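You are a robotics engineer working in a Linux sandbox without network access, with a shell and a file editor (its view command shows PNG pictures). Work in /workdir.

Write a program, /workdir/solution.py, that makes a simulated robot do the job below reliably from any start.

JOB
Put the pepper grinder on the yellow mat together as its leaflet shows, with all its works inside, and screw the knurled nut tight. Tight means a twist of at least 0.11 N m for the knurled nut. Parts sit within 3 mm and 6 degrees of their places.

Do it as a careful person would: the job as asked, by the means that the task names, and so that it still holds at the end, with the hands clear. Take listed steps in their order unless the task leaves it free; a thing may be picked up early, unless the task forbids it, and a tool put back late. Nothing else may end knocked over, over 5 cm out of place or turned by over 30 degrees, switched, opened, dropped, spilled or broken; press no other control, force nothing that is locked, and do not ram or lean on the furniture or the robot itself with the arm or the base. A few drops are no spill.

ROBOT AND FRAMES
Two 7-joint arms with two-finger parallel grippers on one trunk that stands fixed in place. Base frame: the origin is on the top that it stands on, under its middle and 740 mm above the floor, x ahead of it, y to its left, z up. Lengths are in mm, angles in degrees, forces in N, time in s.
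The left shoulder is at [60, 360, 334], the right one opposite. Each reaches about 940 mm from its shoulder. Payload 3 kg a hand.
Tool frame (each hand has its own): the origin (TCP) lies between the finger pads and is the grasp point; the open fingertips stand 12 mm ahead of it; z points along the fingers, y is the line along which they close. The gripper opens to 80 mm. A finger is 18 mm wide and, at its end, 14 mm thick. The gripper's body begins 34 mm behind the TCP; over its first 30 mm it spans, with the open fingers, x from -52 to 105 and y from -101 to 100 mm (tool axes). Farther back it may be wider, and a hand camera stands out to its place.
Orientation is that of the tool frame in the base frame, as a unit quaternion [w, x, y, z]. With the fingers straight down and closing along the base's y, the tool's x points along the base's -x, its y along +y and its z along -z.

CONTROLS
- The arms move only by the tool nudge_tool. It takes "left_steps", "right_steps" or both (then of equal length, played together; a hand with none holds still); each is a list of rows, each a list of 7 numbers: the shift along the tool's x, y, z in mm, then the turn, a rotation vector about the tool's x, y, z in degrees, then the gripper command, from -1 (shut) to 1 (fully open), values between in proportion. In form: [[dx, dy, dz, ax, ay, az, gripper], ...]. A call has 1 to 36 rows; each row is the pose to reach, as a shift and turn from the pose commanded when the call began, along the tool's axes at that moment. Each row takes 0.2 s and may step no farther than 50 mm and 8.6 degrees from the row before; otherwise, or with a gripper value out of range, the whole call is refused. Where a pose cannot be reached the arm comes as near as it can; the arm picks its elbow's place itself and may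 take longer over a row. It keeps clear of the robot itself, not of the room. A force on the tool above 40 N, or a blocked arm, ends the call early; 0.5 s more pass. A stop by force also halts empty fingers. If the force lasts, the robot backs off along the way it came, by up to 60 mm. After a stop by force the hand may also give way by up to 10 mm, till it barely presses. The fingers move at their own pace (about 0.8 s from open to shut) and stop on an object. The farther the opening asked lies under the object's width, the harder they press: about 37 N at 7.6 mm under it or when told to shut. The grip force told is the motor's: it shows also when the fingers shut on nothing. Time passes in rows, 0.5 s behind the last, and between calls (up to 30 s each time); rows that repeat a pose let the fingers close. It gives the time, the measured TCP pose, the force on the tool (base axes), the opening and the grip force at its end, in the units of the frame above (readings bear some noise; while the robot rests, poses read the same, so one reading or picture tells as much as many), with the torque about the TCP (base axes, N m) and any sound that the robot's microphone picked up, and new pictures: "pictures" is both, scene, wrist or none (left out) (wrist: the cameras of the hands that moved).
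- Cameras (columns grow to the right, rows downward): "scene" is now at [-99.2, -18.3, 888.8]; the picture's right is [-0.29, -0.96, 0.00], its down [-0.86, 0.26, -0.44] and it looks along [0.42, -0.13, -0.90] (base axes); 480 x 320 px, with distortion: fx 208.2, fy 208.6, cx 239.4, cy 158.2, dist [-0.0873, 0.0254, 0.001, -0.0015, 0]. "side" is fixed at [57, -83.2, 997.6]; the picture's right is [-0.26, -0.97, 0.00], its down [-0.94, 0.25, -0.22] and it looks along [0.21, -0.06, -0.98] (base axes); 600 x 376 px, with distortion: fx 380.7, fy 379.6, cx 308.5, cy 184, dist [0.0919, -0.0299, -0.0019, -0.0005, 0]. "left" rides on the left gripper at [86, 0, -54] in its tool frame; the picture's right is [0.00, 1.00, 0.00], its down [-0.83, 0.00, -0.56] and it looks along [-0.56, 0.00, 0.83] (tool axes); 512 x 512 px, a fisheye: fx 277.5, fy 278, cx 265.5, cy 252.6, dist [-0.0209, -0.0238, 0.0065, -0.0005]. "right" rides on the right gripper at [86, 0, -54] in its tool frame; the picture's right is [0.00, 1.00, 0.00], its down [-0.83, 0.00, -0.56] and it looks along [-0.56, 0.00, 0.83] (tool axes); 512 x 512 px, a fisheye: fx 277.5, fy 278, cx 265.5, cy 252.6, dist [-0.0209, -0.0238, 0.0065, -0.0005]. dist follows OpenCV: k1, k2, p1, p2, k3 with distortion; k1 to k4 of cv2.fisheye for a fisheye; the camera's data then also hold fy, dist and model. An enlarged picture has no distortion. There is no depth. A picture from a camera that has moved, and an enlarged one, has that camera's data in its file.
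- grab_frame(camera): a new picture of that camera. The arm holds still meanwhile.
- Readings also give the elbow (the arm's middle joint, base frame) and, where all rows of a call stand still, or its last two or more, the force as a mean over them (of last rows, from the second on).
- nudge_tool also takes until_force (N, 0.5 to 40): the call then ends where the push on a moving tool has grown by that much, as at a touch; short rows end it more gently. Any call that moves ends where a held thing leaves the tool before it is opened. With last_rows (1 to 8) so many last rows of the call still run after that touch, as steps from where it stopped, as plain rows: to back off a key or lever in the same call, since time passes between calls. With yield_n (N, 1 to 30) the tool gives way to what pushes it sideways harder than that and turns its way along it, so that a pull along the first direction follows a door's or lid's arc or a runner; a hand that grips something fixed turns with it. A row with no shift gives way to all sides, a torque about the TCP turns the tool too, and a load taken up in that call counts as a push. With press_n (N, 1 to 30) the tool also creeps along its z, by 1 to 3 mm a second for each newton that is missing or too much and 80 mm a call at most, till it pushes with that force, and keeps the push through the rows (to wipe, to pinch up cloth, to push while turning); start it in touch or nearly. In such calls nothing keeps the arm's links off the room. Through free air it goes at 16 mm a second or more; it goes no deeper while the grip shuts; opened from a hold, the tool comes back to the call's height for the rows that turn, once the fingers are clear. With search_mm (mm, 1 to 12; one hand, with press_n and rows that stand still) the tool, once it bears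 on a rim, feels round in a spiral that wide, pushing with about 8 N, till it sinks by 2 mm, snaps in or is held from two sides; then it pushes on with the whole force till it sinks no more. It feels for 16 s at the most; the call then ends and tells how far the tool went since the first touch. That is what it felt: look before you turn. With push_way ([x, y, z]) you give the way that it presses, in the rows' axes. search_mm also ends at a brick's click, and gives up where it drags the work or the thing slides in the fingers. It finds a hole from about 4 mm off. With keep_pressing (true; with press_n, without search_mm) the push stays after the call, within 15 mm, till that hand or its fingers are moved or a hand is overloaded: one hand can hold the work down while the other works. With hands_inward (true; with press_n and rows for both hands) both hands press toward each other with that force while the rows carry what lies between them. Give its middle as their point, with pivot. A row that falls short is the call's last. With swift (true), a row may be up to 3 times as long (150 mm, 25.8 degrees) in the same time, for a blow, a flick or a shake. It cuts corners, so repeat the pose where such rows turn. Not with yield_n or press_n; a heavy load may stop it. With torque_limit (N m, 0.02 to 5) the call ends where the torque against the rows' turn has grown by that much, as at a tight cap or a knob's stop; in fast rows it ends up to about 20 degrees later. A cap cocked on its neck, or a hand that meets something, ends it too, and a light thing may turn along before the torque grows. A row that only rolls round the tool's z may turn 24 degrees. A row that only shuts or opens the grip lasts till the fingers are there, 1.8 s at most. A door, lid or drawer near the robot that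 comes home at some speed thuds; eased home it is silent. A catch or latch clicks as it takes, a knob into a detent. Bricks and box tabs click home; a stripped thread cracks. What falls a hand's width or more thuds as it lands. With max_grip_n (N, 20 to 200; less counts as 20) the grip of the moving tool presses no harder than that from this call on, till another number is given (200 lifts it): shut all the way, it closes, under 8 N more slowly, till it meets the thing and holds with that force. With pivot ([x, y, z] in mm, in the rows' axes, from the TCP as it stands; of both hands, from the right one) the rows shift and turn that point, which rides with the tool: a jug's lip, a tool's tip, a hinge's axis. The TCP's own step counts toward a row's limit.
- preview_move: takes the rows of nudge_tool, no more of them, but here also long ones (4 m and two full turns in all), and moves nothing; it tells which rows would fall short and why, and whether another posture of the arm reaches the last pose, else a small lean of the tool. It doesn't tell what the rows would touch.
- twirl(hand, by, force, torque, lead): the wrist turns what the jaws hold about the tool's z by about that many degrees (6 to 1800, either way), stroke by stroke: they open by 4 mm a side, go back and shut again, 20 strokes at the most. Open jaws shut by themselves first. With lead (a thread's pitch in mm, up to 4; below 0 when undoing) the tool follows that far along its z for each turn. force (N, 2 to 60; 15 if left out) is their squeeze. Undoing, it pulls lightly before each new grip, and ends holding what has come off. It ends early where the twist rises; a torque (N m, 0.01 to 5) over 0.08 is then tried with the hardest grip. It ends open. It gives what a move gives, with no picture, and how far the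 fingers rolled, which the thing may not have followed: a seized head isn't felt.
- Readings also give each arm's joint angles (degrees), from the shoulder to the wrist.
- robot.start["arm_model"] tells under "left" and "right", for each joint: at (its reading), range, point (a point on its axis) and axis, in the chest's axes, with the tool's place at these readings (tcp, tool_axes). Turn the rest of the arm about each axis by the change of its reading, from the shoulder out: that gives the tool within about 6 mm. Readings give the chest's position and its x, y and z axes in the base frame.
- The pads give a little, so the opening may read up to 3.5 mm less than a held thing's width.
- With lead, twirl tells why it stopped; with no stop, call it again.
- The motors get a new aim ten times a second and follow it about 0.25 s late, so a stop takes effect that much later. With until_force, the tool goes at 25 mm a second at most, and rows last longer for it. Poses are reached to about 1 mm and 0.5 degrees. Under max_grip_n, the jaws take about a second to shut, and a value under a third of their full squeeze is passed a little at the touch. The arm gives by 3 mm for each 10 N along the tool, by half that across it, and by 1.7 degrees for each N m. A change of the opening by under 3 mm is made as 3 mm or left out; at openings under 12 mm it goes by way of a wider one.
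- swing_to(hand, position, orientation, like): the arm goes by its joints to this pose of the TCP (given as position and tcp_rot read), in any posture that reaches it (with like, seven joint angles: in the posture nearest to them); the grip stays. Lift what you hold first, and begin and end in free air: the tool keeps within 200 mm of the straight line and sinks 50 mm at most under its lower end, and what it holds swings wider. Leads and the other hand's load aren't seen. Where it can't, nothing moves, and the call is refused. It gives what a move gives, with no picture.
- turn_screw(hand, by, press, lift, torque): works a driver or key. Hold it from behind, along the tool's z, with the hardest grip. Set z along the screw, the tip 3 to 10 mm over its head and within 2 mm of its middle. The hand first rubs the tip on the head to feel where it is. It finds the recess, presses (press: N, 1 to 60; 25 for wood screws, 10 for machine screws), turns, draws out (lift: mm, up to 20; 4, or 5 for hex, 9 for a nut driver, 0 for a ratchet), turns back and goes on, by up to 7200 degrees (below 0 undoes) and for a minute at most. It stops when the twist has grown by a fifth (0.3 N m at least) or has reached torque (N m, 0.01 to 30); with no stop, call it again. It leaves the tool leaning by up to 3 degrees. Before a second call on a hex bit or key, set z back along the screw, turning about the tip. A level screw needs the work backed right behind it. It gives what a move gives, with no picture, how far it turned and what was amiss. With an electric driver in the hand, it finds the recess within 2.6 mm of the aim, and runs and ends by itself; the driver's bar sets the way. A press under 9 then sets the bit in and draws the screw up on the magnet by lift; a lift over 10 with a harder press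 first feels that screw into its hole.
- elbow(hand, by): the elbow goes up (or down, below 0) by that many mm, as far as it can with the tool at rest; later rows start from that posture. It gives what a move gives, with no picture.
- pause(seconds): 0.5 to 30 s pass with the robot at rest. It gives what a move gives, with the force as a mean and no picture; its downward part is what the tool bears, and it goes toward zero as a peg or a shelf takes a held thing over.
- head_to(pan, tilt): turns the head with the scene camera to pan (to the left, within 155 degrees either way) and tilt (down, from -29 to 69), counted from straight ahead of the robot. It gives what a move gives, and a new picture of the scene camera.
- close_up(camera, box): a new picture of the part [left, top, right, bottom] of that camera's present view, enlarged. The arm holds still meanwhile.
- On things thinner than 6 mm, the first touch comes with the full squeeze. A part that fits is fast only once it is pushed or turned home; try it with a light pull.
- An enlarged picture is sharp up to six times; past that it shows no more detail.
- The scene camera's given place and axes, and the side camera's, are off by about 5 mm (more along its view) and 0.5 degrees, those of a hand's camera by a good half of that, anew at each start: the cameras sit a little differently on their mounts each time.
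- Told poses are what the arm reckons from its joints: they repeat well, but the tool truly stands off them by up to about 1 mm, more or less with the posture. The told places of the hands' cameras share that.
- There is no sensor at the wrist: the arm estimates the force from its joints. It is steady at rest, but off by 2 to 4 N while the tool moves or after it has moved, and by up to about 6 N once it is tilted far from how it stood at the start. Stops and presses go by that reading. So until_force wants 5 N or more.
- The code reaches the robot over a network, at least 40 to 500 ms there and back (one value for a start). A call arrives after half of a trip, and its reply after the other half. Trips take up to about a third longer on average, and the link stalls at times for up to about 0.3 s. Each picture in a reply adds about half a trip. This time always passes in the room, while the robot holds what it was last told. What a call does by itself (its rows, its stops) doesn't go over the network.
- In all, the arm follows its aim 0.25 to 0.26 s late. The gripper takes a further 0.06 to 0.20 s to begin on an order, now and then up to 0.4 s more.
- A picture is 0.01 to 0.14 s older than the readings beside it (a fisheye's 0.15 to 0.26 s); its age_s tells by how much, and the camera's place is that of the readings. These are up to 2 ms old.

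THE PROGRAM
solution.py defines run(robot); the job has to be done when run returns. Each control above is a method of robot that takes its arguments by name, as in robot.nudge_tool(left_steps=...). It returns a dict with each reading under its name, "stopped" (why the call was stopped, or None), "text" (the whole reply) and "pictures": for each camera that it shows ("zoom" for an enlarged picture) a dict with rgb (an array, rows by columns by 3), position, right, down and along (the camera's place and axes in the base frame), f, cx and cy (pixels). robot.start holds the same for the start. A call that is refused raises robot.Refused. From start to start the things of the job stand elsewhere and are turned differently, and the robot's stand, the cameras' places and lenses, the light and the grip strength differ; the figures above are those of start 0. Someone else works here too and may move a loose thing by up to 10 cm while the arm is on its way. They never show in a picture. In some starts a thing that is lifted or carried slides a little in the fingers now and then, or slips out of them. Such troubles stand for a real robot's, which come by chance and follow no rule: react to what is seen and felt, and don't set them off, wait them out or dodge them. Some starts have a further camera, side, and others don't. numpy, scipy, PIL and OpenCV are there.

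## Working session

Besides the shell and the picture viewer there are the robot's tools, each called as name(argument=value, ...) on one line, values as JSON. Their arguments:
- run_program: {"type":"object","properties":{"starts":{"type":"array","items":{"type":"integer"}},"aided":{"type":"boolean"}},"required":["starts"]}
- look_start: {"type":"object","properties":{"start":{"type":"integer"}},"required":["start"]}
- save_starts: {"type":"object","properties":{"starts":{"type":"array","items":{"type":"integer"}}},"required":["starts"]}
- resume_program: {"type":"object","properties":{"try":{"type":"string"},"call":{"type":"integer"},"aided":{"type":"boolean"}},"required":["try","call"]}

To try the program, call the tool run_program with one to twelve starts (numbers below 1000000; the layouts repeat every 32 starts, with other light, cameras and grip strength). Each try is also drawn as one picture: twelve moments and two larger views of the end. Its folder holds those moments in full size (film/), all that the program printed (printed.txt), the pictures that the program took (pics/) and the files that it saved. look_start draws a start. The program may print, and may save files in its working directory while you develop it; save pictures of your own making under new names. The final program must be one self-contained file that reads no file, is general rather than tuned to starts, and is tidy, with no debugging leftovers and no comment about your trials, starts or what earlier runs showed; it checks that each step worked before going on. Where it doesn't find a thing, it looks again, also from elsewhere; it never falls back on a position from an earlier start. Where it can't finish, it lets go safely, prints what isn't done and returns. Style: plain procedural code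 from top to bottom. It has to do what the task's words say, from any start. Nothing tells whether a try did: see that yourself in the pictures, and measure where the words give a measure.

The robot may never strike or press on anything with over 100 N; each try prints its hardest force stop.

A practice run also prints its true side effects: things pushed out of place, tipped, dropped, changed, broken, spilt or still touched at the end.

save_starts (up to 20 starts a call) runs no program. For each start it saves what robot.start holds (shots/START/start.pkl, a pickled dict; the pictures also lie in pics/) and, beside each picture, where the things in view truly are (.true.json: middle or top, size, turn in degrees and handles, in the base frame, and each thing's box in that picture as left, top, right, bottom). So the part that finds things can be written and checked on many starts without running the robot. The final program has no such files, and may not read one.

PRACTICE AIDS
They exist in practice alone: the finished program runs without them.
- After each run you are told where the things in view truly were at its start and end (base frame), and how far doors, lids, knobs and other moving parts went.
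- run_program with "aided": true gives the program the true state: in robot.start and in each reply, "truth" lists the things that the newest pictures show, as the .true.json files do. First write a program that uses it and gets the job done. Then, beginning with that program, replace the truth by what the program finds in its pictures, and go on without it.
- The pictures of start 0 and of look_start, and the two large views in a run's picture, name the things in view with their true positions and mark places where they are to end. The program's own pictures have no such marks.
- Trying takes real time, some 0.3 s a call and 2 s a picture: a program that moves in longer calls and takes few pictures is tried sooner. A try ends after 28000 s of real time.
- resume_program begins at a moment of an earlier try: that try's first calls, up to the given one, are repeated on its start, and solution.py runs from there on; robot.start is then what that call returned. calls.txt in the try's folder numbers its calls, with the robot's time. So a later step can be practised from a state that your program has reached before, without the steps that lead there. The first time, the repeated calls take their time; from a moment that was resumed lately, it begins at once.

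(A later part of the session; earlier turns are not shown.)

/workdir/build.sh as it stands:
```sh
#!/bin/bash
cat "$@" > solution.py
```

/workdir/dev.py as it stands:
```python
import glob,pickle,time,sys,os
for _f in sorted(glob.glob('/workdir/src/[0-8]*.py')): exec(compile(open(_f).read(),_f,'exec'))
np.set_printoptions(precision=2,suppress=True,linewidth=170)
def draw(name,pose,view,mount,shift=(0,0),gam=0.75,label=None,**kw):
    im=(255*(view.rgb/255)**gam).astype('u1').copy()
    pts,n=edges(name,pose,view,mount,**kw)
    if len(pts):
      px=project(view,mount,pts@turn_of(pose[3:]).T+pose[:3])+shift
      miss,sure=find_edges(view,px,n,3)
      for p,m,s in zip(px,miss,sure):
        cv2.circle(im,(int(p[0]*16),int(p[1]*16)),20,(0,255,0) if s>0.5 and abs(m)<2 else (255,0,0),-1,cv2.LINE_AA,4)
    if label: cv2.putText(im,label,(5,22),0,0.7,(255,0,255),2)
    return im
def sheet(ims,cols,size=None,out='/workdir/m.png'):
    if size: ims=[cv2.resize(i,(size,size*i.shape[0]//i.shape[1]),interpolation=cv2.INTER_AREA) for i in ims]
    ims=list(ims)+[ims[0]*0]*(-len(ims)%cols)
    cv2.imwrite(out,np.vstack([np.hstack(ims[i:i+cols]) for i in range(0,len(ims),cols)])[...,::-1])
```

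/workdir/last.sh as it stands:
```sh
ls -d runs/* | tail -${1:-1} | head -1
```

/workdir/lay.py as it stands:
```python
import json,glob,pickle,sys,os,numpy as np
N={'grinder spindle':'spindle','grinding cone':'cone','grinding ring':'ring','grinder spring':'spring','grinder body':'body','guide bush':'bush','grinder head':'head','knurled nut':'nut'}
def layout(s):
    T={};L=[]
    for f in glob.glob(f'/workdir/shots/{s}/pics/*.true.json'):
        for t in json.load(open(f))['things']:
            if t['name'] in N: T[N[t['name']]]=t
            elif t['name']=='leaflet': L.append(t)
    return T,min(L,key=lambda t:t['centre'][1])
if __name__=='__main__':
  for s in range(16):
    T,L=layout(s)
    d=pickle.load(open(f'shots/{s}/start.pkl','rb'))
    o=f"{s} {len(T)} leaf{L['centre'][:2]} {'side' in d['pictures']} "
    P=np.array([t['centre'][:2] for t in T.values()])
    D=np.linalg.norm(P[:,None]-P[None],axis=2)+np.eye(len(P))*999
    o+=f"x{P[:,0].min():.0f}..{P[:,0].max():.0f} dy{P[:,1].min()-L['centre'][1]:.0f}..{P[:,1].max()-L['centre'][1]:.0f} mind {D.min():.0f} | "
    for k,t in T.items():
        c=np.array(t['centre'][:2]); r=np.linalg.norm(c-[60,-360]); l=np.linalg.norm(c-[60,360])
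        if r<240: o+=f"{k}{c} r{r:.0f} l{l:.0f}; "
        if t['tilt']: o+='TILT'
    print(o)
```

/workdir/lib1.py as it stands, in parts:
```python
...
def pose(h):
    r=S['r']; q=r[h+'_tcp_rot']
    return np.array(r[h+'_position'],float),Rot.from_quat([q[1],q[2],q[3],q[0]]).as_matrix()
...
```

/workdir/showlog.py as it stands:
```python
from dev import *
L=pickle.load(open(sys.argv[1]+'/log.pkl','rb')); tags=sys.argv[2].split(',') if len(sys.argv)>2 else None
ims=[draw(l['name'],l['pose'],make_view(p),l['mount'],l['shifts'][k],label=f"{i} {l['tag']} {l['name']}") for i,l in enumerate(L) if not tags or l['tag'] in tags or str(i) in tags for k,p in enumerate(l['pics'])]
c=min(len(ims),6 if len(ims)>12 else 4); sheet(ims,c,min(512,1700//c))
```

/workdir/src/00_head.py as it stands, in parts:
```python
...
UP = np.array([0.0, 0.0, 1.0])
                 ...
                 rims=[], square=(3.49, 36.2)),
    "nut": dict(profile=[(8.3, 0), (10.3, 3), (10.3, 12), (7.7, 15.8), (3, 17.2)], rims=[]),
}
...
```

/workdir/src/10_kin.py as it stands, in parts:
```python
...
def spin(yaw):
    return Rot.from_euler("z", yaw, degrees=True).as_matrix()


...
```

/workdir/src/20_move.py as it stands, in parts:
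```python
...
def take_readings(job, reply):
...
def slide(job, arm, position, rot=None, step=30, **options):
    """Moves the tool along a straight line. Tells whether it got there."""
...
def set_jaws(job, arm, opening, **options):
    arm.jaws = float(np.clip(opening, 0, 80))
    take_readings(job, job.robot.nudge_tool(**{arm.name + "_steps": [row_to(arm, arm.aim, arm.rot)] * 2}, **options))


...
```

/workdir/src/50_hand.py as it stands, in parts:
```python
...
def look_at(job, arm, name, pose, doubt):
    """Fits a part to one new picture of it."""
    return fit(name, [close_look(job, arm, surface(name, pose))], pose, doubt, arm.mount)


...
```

resume_program(try="016_start14", call=188, aided=true)

```text
start 14: the program ran to its end; ended at 406 s after 71 calls; force stops 0; side effects: pm knob is still touched; picture: runs/021_start14/film.png
truly, at the start (base frame, mm): grinder spindle middle [467.0, -200.0, 67.0], turned -18.0 degrees; grinding cone middle [362.0, -141.0, 9.0], turned 144.0 degrees; grinding ring middle [279.0, -173.0, 9.0], turned 59.0 degrees; grinder spring middle [285.0, -269.0, 10.0], turned 138.0 degrees; grinder body middle [465.0, -74.0, 43.0], turned 87.0 degrees; guide bush middle [337.0, -89.0, 6.0], turned 99.0 degrees; grinder head middle [369.0, -308.0, 18.0], turned -91.0 degrees; knurled nut middle [365.0, -371.0, 9.0], turned -119.0 degrees; leaflet middle [640.0, -197.0, 133.0], turned -90.0 degrees; cheese slate middle [425.0, 95.0, 7.0], turned -90.0 degrees; goat cheese box middle [425.0, 180.0, 14.0], turned -80.0 degrees
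truly, at the end (base frame, mm): grinder spindle middle [463.0, -197.0, 67.0], turned 57.0 degrees; grinder body middle [464.0, -197.0, 49.0], turned -58.0 degrees; grinder head middle [463.0, -196.0, 110.0], turned -124.0 degrees; knurled nut middle [463.0, -197.0, 136.0], turned 21.0 degrees; leaflet middle [640.0, -197.0, 133.0], turned -90.0 degrees; cheese slate middle [425.0, 95.0, 7.0], turned -90.0 degrees; gauze panel middle [346.0, 450.0, 48.0], turned -90.0 degrees; gauze panel middle [388.0, 450.0, 48.0], turned -90.0 degrees; gauze panel middle [304.0, 450.0, 48.0], turned -90.0 degrees; cheese safe frame middle [328.0, 295.0, 57.0], turned -90.0 degrees; gauze panel middle [262.0, 450.0, 48.0], turned -90.0 degrees; cheese safe roof middle [290.0, 132.0, 16.0], turned -90.0 degrees; goat cheese box middle [425.0, 180.0, 14.0], turned -80.0 degrees; panel holder middle [325.0, 450.0, 9.0], turned -90.0 degrees; thumb nut middle [219.0, 330.0, 8.0], turned -90.0 degrees; thumb nut middle [219.0, 260.0, 8.0], turned -90.0 degrees
   -0.  ] found [0.59]
    {'spindle': [466.0, -198.0, 67.0, -21.0, 0.0], 'nut': [466.0, -198.0, 139.0, 55.0, 0.0]}
gripped [ 465.2 -198.7  145.5] yaw -143 j7 -194.9 F [ 1.6 -0.9 -1.8] T [-0.01  0.01  0.1 ] open 19.8
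call 36 [ 464.69 -198.58  144.95]
stroke [ 465.9 -198.8  144.4] yaw -83 j7 104.5 F [ 0.5 -0.1  6.6] T [-0.17  0.24  0.01] open 19.8
  [41] fit 5 run2 nut [ 463.91 -198.78  128.63    0.     -0.     -0.01] d [-1.19 -0.58 -0.17  0.   -0.   -0.01] found [0.6]
    {'spindle': [465.0, -198.0, 67.0, -22.0, 0.0], 'nut': [465.0, -198.0, 138.0, 115.0, 0.0]}
gripped [ 463.8 -198.6  144. ] yaw -144 j7 -194.3 F [ 2.9 -0.3 -0.7] T [-0.15  0.33 -0.08] open 19.8
call 43 [ 463.91 -198.78  144.13]
stroke [ 465.  -199.   143.5] yaw -83 j7 104.8 F [ 1.6 -1.1  4.4] T [ 0.05  0.21 -0.01] open 19.7
  [48] fit 6 run2 nut [ 463.57 -198.84  127.79   -0.     -0.     -0.01] d [-0.33  0.36 -0.21 -0.   -0.   -0.01] found [0.57]
    {'spindle': [464.0, -198.0, 67.0, -23.0, 0.0], 'nut': [464.0, -198.0, 137.0, 176.0, 0.0]}
gripped [ 464.2 -198.8  143.6] yaw -144 j7 -194.2 F [ 1.  -0.3 -1.3] T [0.07 0.26 0.14] open 19.6
call 50 [ 463.57 -198.84  143.29]
stroke [ 464.5 -198.5  142.9] yaw -83 j7 104.7 F [-0.7 -0.8  7.5] T [0.05 0.15 0.22] open 19.7
  [55] fit 7 run2 nut [ 462.45 -198.77  127.14    0.     -0.     -0.  ] d [-1.05  0.33 -0.16  0.   -0.   -0.  ] found [0.49]
    {'spindle': [464.0, -198.0, 67.0, -90.0, 0.0], 'nut': [464.0, -198.0, 136.0, -120.0, 0.0]}
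gripped [ 462.7 -198.7  143.7] yaw -144 j7 -194.3 F [ 3.1 -0.2  0.3] T [0.18 0.34 0.08] open 19.9
call 57 [ 462.45 -198.77  142.64]
stroke [ 463.9 -197.7  142.7] yaw -83 j7 104.9 F [ 0.4 -1.2  9.1] T [ 0.24 -0.06 -0.09] open 19.7
  [62] fit 8 run2 nut [ 462.56 -198.16  126.97    0.     -0.     -0.  ] d [-0.44  0.24  0.37  0.   -0.   -0.  ] found [0.58]
    {'spindle': [464.0, -197.0, 67.0, -12.0, 0.0], 'nut': [464.0, -197.0, 136.0, -46.0, 0.0]}
gripped [ 462.9 -198.4  142.9] yaw -143 j7 -194.2 F [ 1.1  0.1 -1.9] T [ 0.23  0.16 -0.03] open 19.7
call 64 [ 462.56 -198.16  142.47]
stroke [ 463.9 -197.7  142.9] yaw -82 j7 104.5 F [ 1.   0.8 10.4] T [-0.07  0.03  0.06] open 19.8
  [69] fit 9 run2 nut [ 462.09 -197.9   126.62   -0.     -0.     -0.02] d [-1.01 -0.1   0.42 -0.   -0.   -0.02] found [0.65]
    {'spindle': [463.0, -197.0, 67.0, 56.0, 0.0], 'nut': [463.0, -197.0, 136.0, 21.0, 0.0]}
gripped [ 461.9 -197.9  142.5] yaw -143 j7 -194.3 F [ 3.5 -0.3 -0.1] T [ 0.05  0.19 -0.14] open 19.8
call 71 [ 462.09 -197.9   142.12]
```

```bash
cd /workdir && cut -c1-300 $(./last.sh)/printed.txt | head -26; python3 showlog.py $(./last.sh)
```

```text
start [ 467.3 -198.7  148.8] yaw -15 j7 36.1 F [ 1.9  1.2 -0.2] T [ 0.16  0.11 -0.07] open 20.0
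stroke [ 468.3 -199.2  148.5] yaw -84 j7 104.7 F [0.1 0.9 6.9] T [0.08 0.3  0.18] open 19.8
  [6] fit 0 run2 nut [ 466.22 -198.19  132.96   -0.     -0.      0.01] d [-1.88  1.01 -0.04 -0.   -0.    0.01] found [0.49]
    {'spindle': [467.0, -198.0, 67.0, -18.0, 0.0], 'nut': [467.0, -198.0, 142.0, 172.0, 0.0]}
gripped [ 466.9 -198.2  148.5] yaw -144 j7 -194.4 F [ 0.4 -0.3 -0.6] T [0.18 0.04 0.12] open 19.6
call 8 [ 466.22 -198.19  148.46]
stroke [ 467.1 -198.   147.6] yaw -83 j7 105.0 F [-1.2  1.3  6.1] T [-0.25 -0.2   0.11] open 19.6
  [13] fit 1 run2 nut [ 465.48 -197.74  131.19    0.     -0.     -0.  ] d [-1.02  0.36 -1.11  0.   -0.   -0.  ] found [0.63]
    {'spindle': [467.0, -197.0, 67.0, -19.0, 0.0], 'nut': [467.0, -197.0, 141.0, -127.0, 0.0]}
gripped [ 465.9 -197.9  147.3] yaw -143 j7 -194.5 F [ 1.8 -1.6 -0.4] T [-0.01  0.13  0.04] open 19.9
call 15 [ 465.48 -197.74  146.69]
stroke [ 466.6 -197.8  146.5] yaw -83 j7 104.6 F [ 2.4 -1.1  8.4] T [0.05 0.13 0.11] open 19.8
  [20] fit 2 run2 nut [ 465.37 -198.28  130.85    0.     -0.     -0.03] d [-0.43 -0.88  0.35  0.   -0.   -0.03] found [0.65]
    {'spindle': [467.0, -197.0, 67.0, -19.0, 0.0], 'nut': [467.0, -197.0, 140.0, -67.0, 0.0]}
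gripped [ 465.6 -198.4  146.9] yaw -144 j7 -194.0 F [ 2.   1.2 -2.8] T [-0.16  0.36 -0.15] open 19.7
call 22 [ 465.37 -198.28  146.35]
stroke [ 466.6 -198.6  146.1] yaw -83 j7 104.8 F [ 2.1 -2.8  7.3] T [0.14 0.29 0.  ] open 19.7
  [27] fit 3 run2 nut [ 464.87 -198.28  130.57    0.     -0.     -0.  ] d [-1.13  0.22  0.37  0.   -0.   -0.  ] found [0.5]
    {'spindle': [466.0, -198.0, 67.0, -21.0, 0.0], 'nut': [466.0, -198.0, 140.0, -5.0, 0.0]}
gripped [ 465.7 -198.6  146.2] yaw -144 j7 -194.7 F [ 0.  -0.6 -1.1] T [ 0.24 -0.06  0.14] open 19.6
call 29 [ 464.87 -198.28  146.07]
stroke [ 465.6 -197.8  145.2] yaw -83 j7 105.0 F [ 1.2 -0.1  6.2] T [-0.01  0.18  0.07] open 19.6
  [34] fit 4 run2 nut [ 464.69 -198.58  129.45    0.     -0.     -0.  ] d [-0.61 -0.98 -0.85  0.   -0.   -0.  ] found [0.59]
    {'spindle': [466.0, -198.0, 67.0, -21.0, 0.0], 'nut': [466.0, -198.0, 139.0, 55.0, 0.0]}
gripped [ 465.2 -198.7  145.5] yaw -143 j7 -194.9 F [ 1.6 -0.9 -1.8] T [-0.01  0.01  0.1 ] open 19.8
call 36 [ 464.69 -198.58  144.95]
```

View /workdir/m.png

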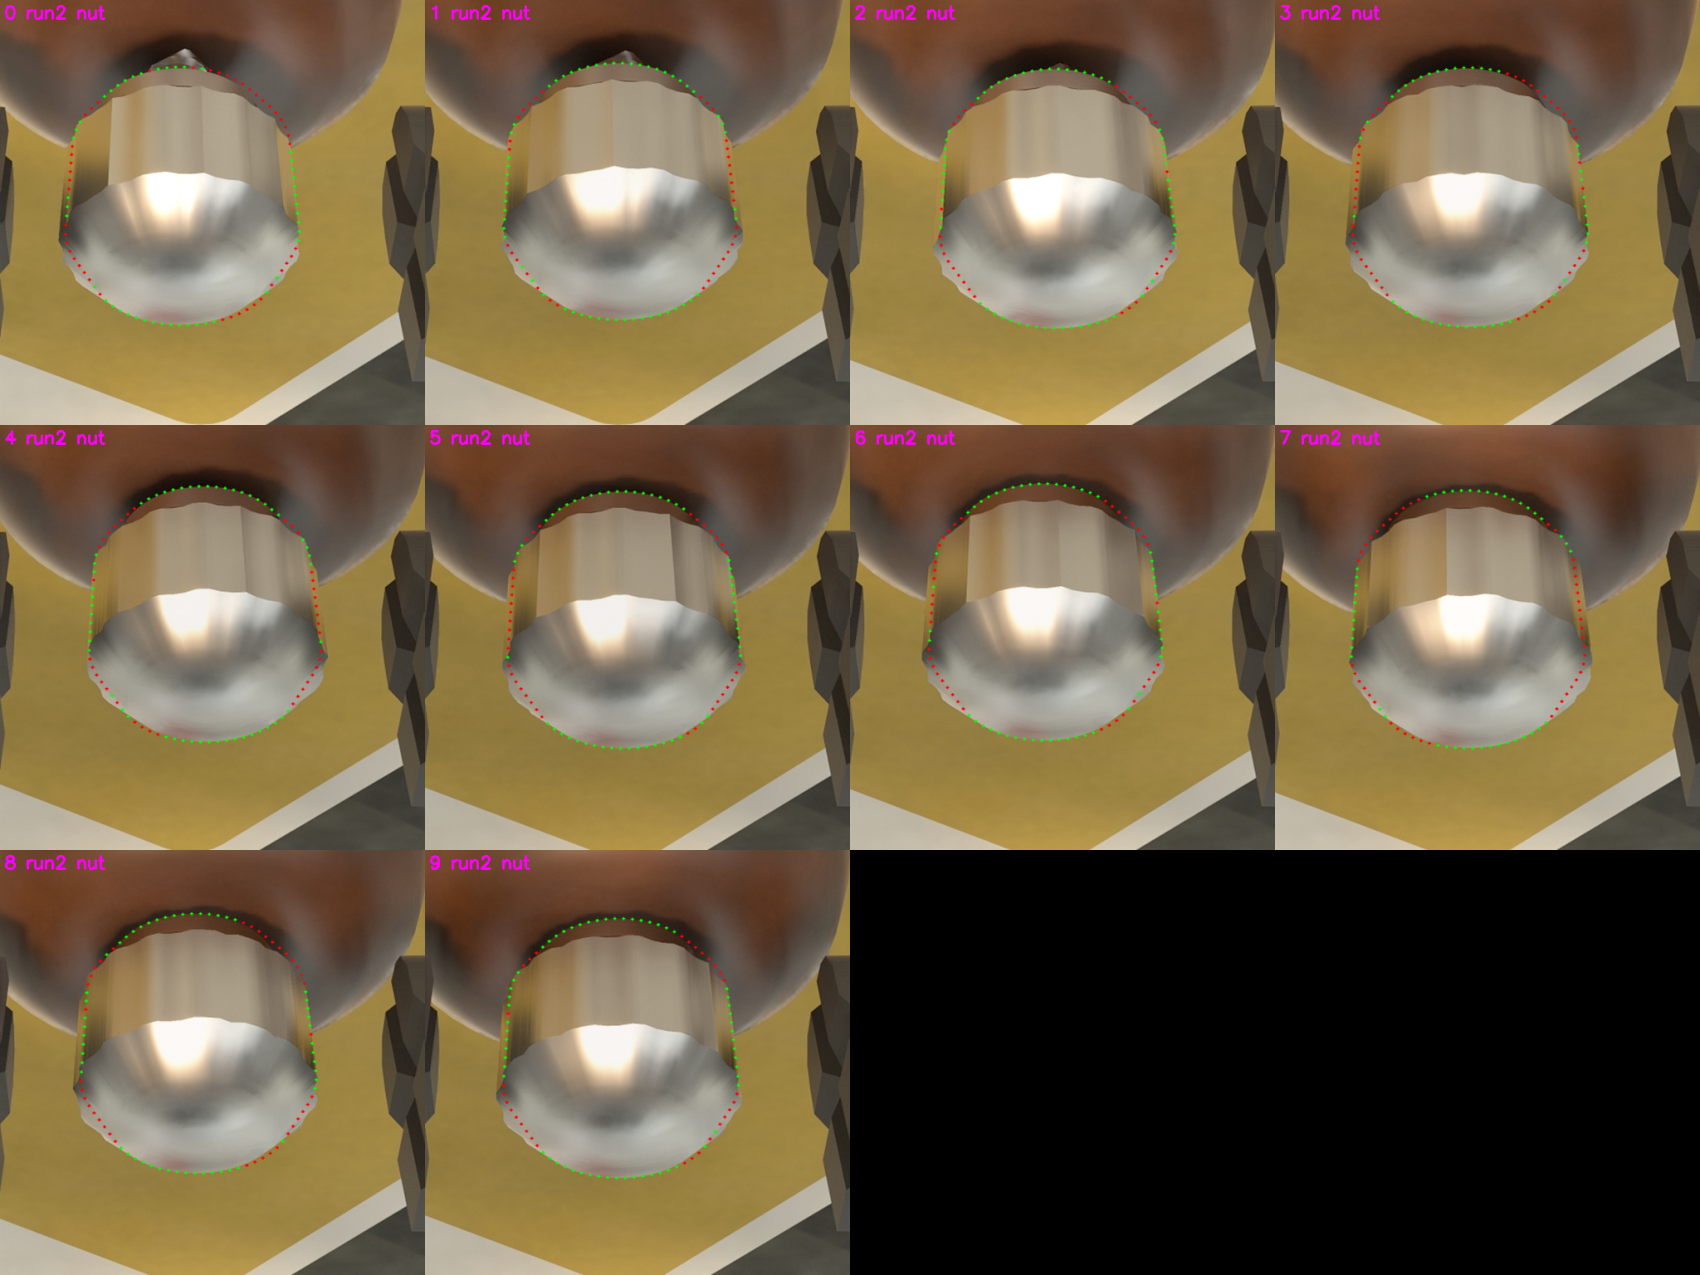

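```bash
cd /workdir && cat src/92_head.txt - > src/92_res.py <<'EOF'
    arm.aim=np.array([462.09,-197.9,142.12])
    def tr(): return {k:TRUTH[k][[0,1,2,3]].tolist() for k in('spindle','nut') if k in TRUTH}
    def stroke(by,sink,step=20,**kw):
        n=int(np.ceil(abs(by)/step)); g=arm.jaws/40-1
        rows=[[0,0,sink,0,0,0,g]]*2*(sink!=0)+[[0,0,sink,0,0,by*(i+1)/n,g] for i in range(n)]
        r=robot.nudge_tool(right_steps=rows,**kw); take_readings(job,r); arm.aim=arm.aim+arm.rot[:,2]*rows[-1][2]; arm.rot=spin(-by)@arm.rot
        return r
    def series(tag):
        T=[];F=[];L=[]
        for i in range(14):
            stroke(20,0,5); T.append(arm.torque[2]); F.append(arm.force[2]); L.append(np.degrees(Rot.from_matrix(arm.rot.T@arm.measured_rot).as_rotvec()[2]))
        print(tag,'Fz %.1f Tz mean %.3f sd %.3f lag %.2f sd %.2f'%(np.mean(F),np.mean(T),np.std(T),np.mean(L),np.std(L)),np.array(T))
    for sink in (0,3,6,9.5,0):
        if sink==0: set_jaws(job,arm,36)
        else:
            s=look_at(job,arm,'nut',np.array([*arm.position-15.2*UP,0,0,0]),[1,1,1,.1,.1,1]); print(tr())
            slide(job,arm,s.pose[:3]+15.5*UP); set_jaws(job,arm,0); slide(job,arm,arm.aim-sink*UP,step=2)
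        series(sink)
        if sink: slide(job,arm,arm.aim+sink*UP); set_jaws(job,arm,36)
        stroke(-280,0,24)
    s=look_at(job,arm,'nut',np.array([*arm.position-15.2*UP,0,0,0]),[1,1,1,.1,.1,1]); print(tr())
    slide(job,arm,arm.aim+60*UP)
EOF
python3 - <<'EOF'
s=open('/workdir/src/00_head.py').read()
s=s.replace('[(8.3, 0), (10.3, 3), (10.3, 12), (7.7, 15.8), (3, 17.2)]','[(8.3, 0), (10.5, 3), (10.5, 13), (7.7, 15.8), (3, 17.2)]')
open('/workdir/src/00_head.py','w').write(s)
EOF
./build.sh src/00* src/10* src/20* src/30* src/50* src/85_dbg.txt src/92_res.py
```

```text
(no output)
```

resume_program(try="021_start14", call=259, aided=true)

```text
start 14: the program ran to its end; ended at 546 s after 97 calls; force stops 0; side effects: none; picture: runs/022_start14/film.png
truly, at the start (base frame, mm): grinder spindle middle [467.0, -200.0, 67.0], turned -18.0 degrees; grinding cone middle [362.0, -141.0, 9.0], turned 144.0 degrees; grinding ring middle [279.0, -173.0, 9.0], turned 59.0 degrees; grinder spring middle [285.0, -269.0, 10.0], turned 138.0 degrees; grinder body middle [465.0, -74.0, 43.0], turned 87.0 degrees; guide bush middle [337.0, -89.0, 6.0], turned 99.0 degrees; grinder head middle [369.0, -308.0, 18.0], turned -91.0 degrees; knurled nut middle [365.0, -371.0, 9.0], turned -119.0 degrees; leaflet middle [640.0, -197.0, 133.0], turned -90.0 degrees; cheese slate middle [425.0, 95.0, 7.0], turned -90.0 degrees; goat cheese box middle [425.0, 180.0, 14.0], turned -80.0 degrees
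truly, at the end (base frame, mm): grinder spindle middle [458.0, -198.0, 67.0], turned -28.0 degrees; grinder body middle [458.0, -199.0, 49.0], turned -143.0 degrees; grinder head middle [459.0, -198.0, 110.0], turned 150.0 degrees; knurled nut middle [458.0, -198.0, 136.0], turned -72.0 degrees; leaflet middle [640.0, -197.0, 133.0], turned -90.0 degrees; cheese slate middle [425.0, 95.0, 7.0], turned -90.0 degrees; gauze panel middle [346.0, 450.0, 48.0], turned -90.0 degrees; gauze panel middle [388.0, 450.0, 48.0], turned -90.0 degrees; gauze panel middle [304.0, 450.0, 48.0], turned -90.0 degrees; cheese safe frame middle [328.0, 295.0, 57.0], turned -90.0 degrees; gauze panel middle [262.0, 450.0, 48.0], turned -90.0 degrees; panel holder middle [325.0, 450.0, 9.0], turned -90.0 degrees; thumb nut middle [219.0, 330.0, 8.0], turned -90.0 degrees; thumb nut middle [219.0, 260.0, 8.0], turned -90.0 degrees; cheese safe roof middle [290.0, 132.0, 16.0], turned -90.0 degrees; goat cheese box middle [425.0, 180.0, 14.0], turned -80.0 degrees
start [ 461.9 -197.7  142.7] yaw -143 j7 -194.3 F [ 3.5 -0.3 -0.1] T [ 0.05  0.19 -0.14] open 19.8
0 Fz -0.6 Tz mean 0.047 sd 0.060 lag -0.13 sd 0.16 [ 0.01  0.03  0.1  -0.01  0.02 -0.06  0.15  0.1   0.04  0.07 -0.03  0.15  0.04  0.05]
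  [17] fit 0 run2 nut [ 461.82 -197.73  126.57   -0.     -0.      0.02] d [-0.58  0.07 -0.63 -0.   -0.    0.02] found [0.79]
{'spindle': [463.0, -197.0, 67.0, 57.0], 'nut': [463.0, -197.0, 136.0, 21.0]}
3 Fz 3.9 Tz mean 0.047 sd 0.123 lag -0.12 sd 0.09 [ 0.17 -0.07  0.15 -0.01  0.15 -0.04  0.15  0.07 -0.05  0.25  0.19 -0.11 -0.14 -0.05]
  [38] fit 1 run2 nut [ 460.35 -197.76  127.19    0.     -0.      0.03] d [-1.25  0.34  0.09  0.   -0.    0.03] found [0.67]
{'spindle': [461.0, -197.0, 67.0, 144.0], 'nut': [461.0, -197.0, 136.0, 108.0]}
6 Fz 12.6 Tz mean 0.104 sd 0.109 lag -0.38 sd 0.15 [ 0.01  0.01  0.    0.21 -0.08  0.11  0.16  0.14  0.09 -0.01  0.23  0.22  0.06  0.31]
  [59] fit 2 run2 nut [ 459.5  -197.01  127.68   -0.      0.     -0.02] d [-0.8   0.59  0.08 -0.    0.   -0.02] found [0.61]
{'spindle': [459.0, -197.0, 67.0, -123.0], 'nut': [459.0, -197.0, 136.0, -162.0]}
9.5 Fz 20.1 Tz mean 0.207 sd 0.088 lag -0.46 sd 0.13 [0.01 0.25 0.34 0.21 0.14 0.35 0.19 0.31 0.16 0.16 0.28 0.18 0.17 0.15]
0 Fz -0.9 Tz mean -0.012 sd 0.073 lag -0.06 sd 0.16 [ 0.01  0.05  0.14 -0.04 -0.06  0.01 -0.1   0.05  0.03  0.03  0.   -0.13 -0.03 -0.13]
  [96] fit 3 run2 nut [ 458.83 -197.56  128.21   -0.     -0.     -0.03] d [-0.57 -0.36 -0.19 -0.   -0.   -0.03] found [0.59]
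{'spindle': [458.0, -198.0, 67.0, -28.0], 'nut': [458.0, -198.0, 136.0, -72.0]}
```

```bash
cd /workdir && cat > t3.py <<'EOF'
from dev import *
from lay import layout
def scene_pixels(p,points):
    seen=(points-p['position'])@np.array([p['right'],p['down'],p['along']]).T
    K=np.array([[p['f'],0,p['cx']],[0,p['fy'],p['cy']],[0,0,1]])
    px=cv2.projectPoints(seen.reshape(-1,3),np.zeros(3),np.zeros(3),K,np.array(p['dist']))[0]
    return px.reshape(*points.shape[:-1],2)
ims=[]
G=np.stack([*np.meshgrid(np.arange(0,700,4.),np.arange(-800,800,4.),indexing='ij'),np.zeros((175,400))],-1)
for s in range(16):
    st=pickle.load(open(f'shots/{s}/start.pkl','rb')); p=st['pictures']['scene']
    if s==0: print({k:v for k,v in p.items() if k!='rgb'}); print({k:v for k,v in st['pictures']['right'].items() if k!='rgb'})
    px=scene_pixels(p,G).astype('f4'); im=cv2.remap(p['rgb'],px[...,0],px[...,1],cv2.INTER_LINEAR)
    hsv=cv2.cvtColor(im,cv2.COLOR_RGB2HSV)
    T,L=layout(s); c=(int((L['centre'][1]+800)/4),int(340/4))
    win=hsv[c[1]-20:c[1]+20,c[0]-30:c[0]+30].reshape(-1,3); y=win[(win[:,1]>90)]
    print(s,L['centre'],np.percentile(y,[10,50,90],axis=0).T.tolist() if len(y) else None,'table',hsv[30,230],st['left_position'],st['right_position'])
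    ims.append(im[::-1,::-1].copy())
sheet(ims,4,420)
EOF
python3 t3.py
```

```text
{'position': array([-99.2, -18.3, 888.8]), 'right': array([-0.29, -0.96,  0.  ]), 'down': array([-0.86,  0.26, -0.44]), 'along': array([ 0.42, -0.13, -0.9 ]), 'f': 208.2, 'cx': 239.4, 'cy': 158.2, 'fy': 208.6, 'dist': array([-0.09,  0.03,  0.  , -0.  ,  0.  ]), 'model': 'radial', 'age_s': 0.042}
{'position': array([ 344. , -507.3,  410.4]), 'right': array([-0.,  1.,  0.]), 'down': array([0.83, 0.  , 0.56]), 'along': array([ 0.56,  0.  , -0.83]), 'f': 277.5, 'cx': 265.5, 'cy': 252.6, 'fy': 278.0, 'dist': array([-0.02, -0.02,  0.01, -0.  ]), 'model': 'fisheye', 'age_s': 0.217}
0 [627.0, -195.0, 133.0] [[21.0, 21.0, 22.0], [161.0, 169.0, 173.0], [97.0, 120.0, 150.0]] table [ 20  41 203] [484.9, -11.3, 354.0] [430.5, -507.1, 355.8]
1 [636.0, -200.0, 133.0] [[18.0, 20.0, 20.0], [160.0, 181.0, 186.0], [114.0, 143.0, 168.0]] table [ 20  45 163] [636.3, -59.8, 292.3] [386.9, -539.7, 317.6]
2 [637.0, -288.0, 133.0] [[20.0, 21.0, 21.0], [160.0, 174.5, 180.0], [112.0, 132.0, 147.0]] table [ 28  22 163] [593.3, -28.6, 316.2] [390.7, -559.8, 356.6]
3 [626.0, -193.0, 133.0] [[20.0, 21.0, 22.0], [167.0, 187.0, 195.0], [63.0, 78.0, 96.0]] table [ 23  51 119] [576.3, -85.7, 304.7] [329.9, -494.9, 348.1]
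4 [625.0, -166.0, 133.0] [[17.0, 20.0, 20.0], [168.0, 181.0, 186.0], [105.0, 160.0, 179.0]] table [ 21  50 168] [654.7, -17.4, 301.1] [448.9, -447.3, 346.1]
5 [622.0, -160.0, 133.0] [[20.0, 20.0, 20.0], [172.9, 180.0, 185.0], [135.0, 150.0, 168.0]] table [ 17  48 185] [633.3, -56.8, 276.7] [471.1, -485.8, 361.7]
6 [625.0, -180.0, 133.0] [[20.0, 21.0, 22.0], [173.0, 181.0, 187.0], [102.0, 115.0, 141.0]] table [ 22  51 180] [585.0, -77.9, 319.3] [357.1, -478.3, 274.6]
7 [638.0, -161.0, 133.0] [[18.0, 20.0, 21.0], [158.0, 177.0, 183.0], [95.0, 147.0, 157.0]] table [ 18  43 153] [610.7, 86.7, 264.5] [414.1, -455.3, 262.8]
8 [630.0, -450.0, 133.0] [[15.0, 20.0, 20.0], [151.0, 181.0, 188.0], [94.0, 178.0, 196.0]] table [0 0 0] [557.8, -48.1, 305.7] [333.4, -512.0, 264.8]
9 [637.0, -197.0, 133.0] [[17.0, 20.0, 21.0], [158.0, 178.0, 186.0], [108.0, 167.0, 194.0]] table [ 19  60 250] [548.7, -110.6, 314.4] [297.4, -441.0, 325.1]
10 [608.0, -165.0, 133.0] [[19.0, 20.0, 20.0], [178.0, 188.0, 193.0], [99.0, 123.0, 143.0]] table [ 21  47 164] [637.5, 24.4, 288.1] [466.9, -515.1, 309.8]
11 [638.0, -294.0, 133.0] [[16.0, 19.0, 19.0], [159.0, 182.0, 188.0], [89.0, 154.0, 185.0]] table [ 17  63 235] [541.0, -47.4, 337.2] [404.7, -518.2, 361.8]
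12 [639.0, -168.0, 133.0] [[20.0, 21.0, 21.0], [174.0, 180.0, 184.0], [99.10000000000002, 113.0, 147.0]] table [ 19  51 156] [541.9, -11.7, 267.9] [362.6, -411.1, 284.2]
13 [632.0, -350.0, 133.0] [[19.0, 20.0, 20.0], [167.5, 183.0, 187.0], [121.0, 138.0, 145.0]] table [ 19  45 142] [555.6, -70.7, 302.0] [459.4, -480.3, 361.1]
14 [640.0, -197.0, 133.0] [[19.0, 20.0, 21.0], [163.0, 174.0, 185.0], [90.0, 113.0, 143.0]] table [ 17  65 183] [555.2, -71.3, 338.1] [416.9, -522.9, 361.7]
15 [645.0, -378.0, 133.0] [[21.0, 23.0, 23.0], [160.0, 170.0, 176.0], [109.0, 166.0, 175.0]] table [ 32  20 164] [554.8, -70.6, 350.3] [335.8, -414.5, 307.9]
```

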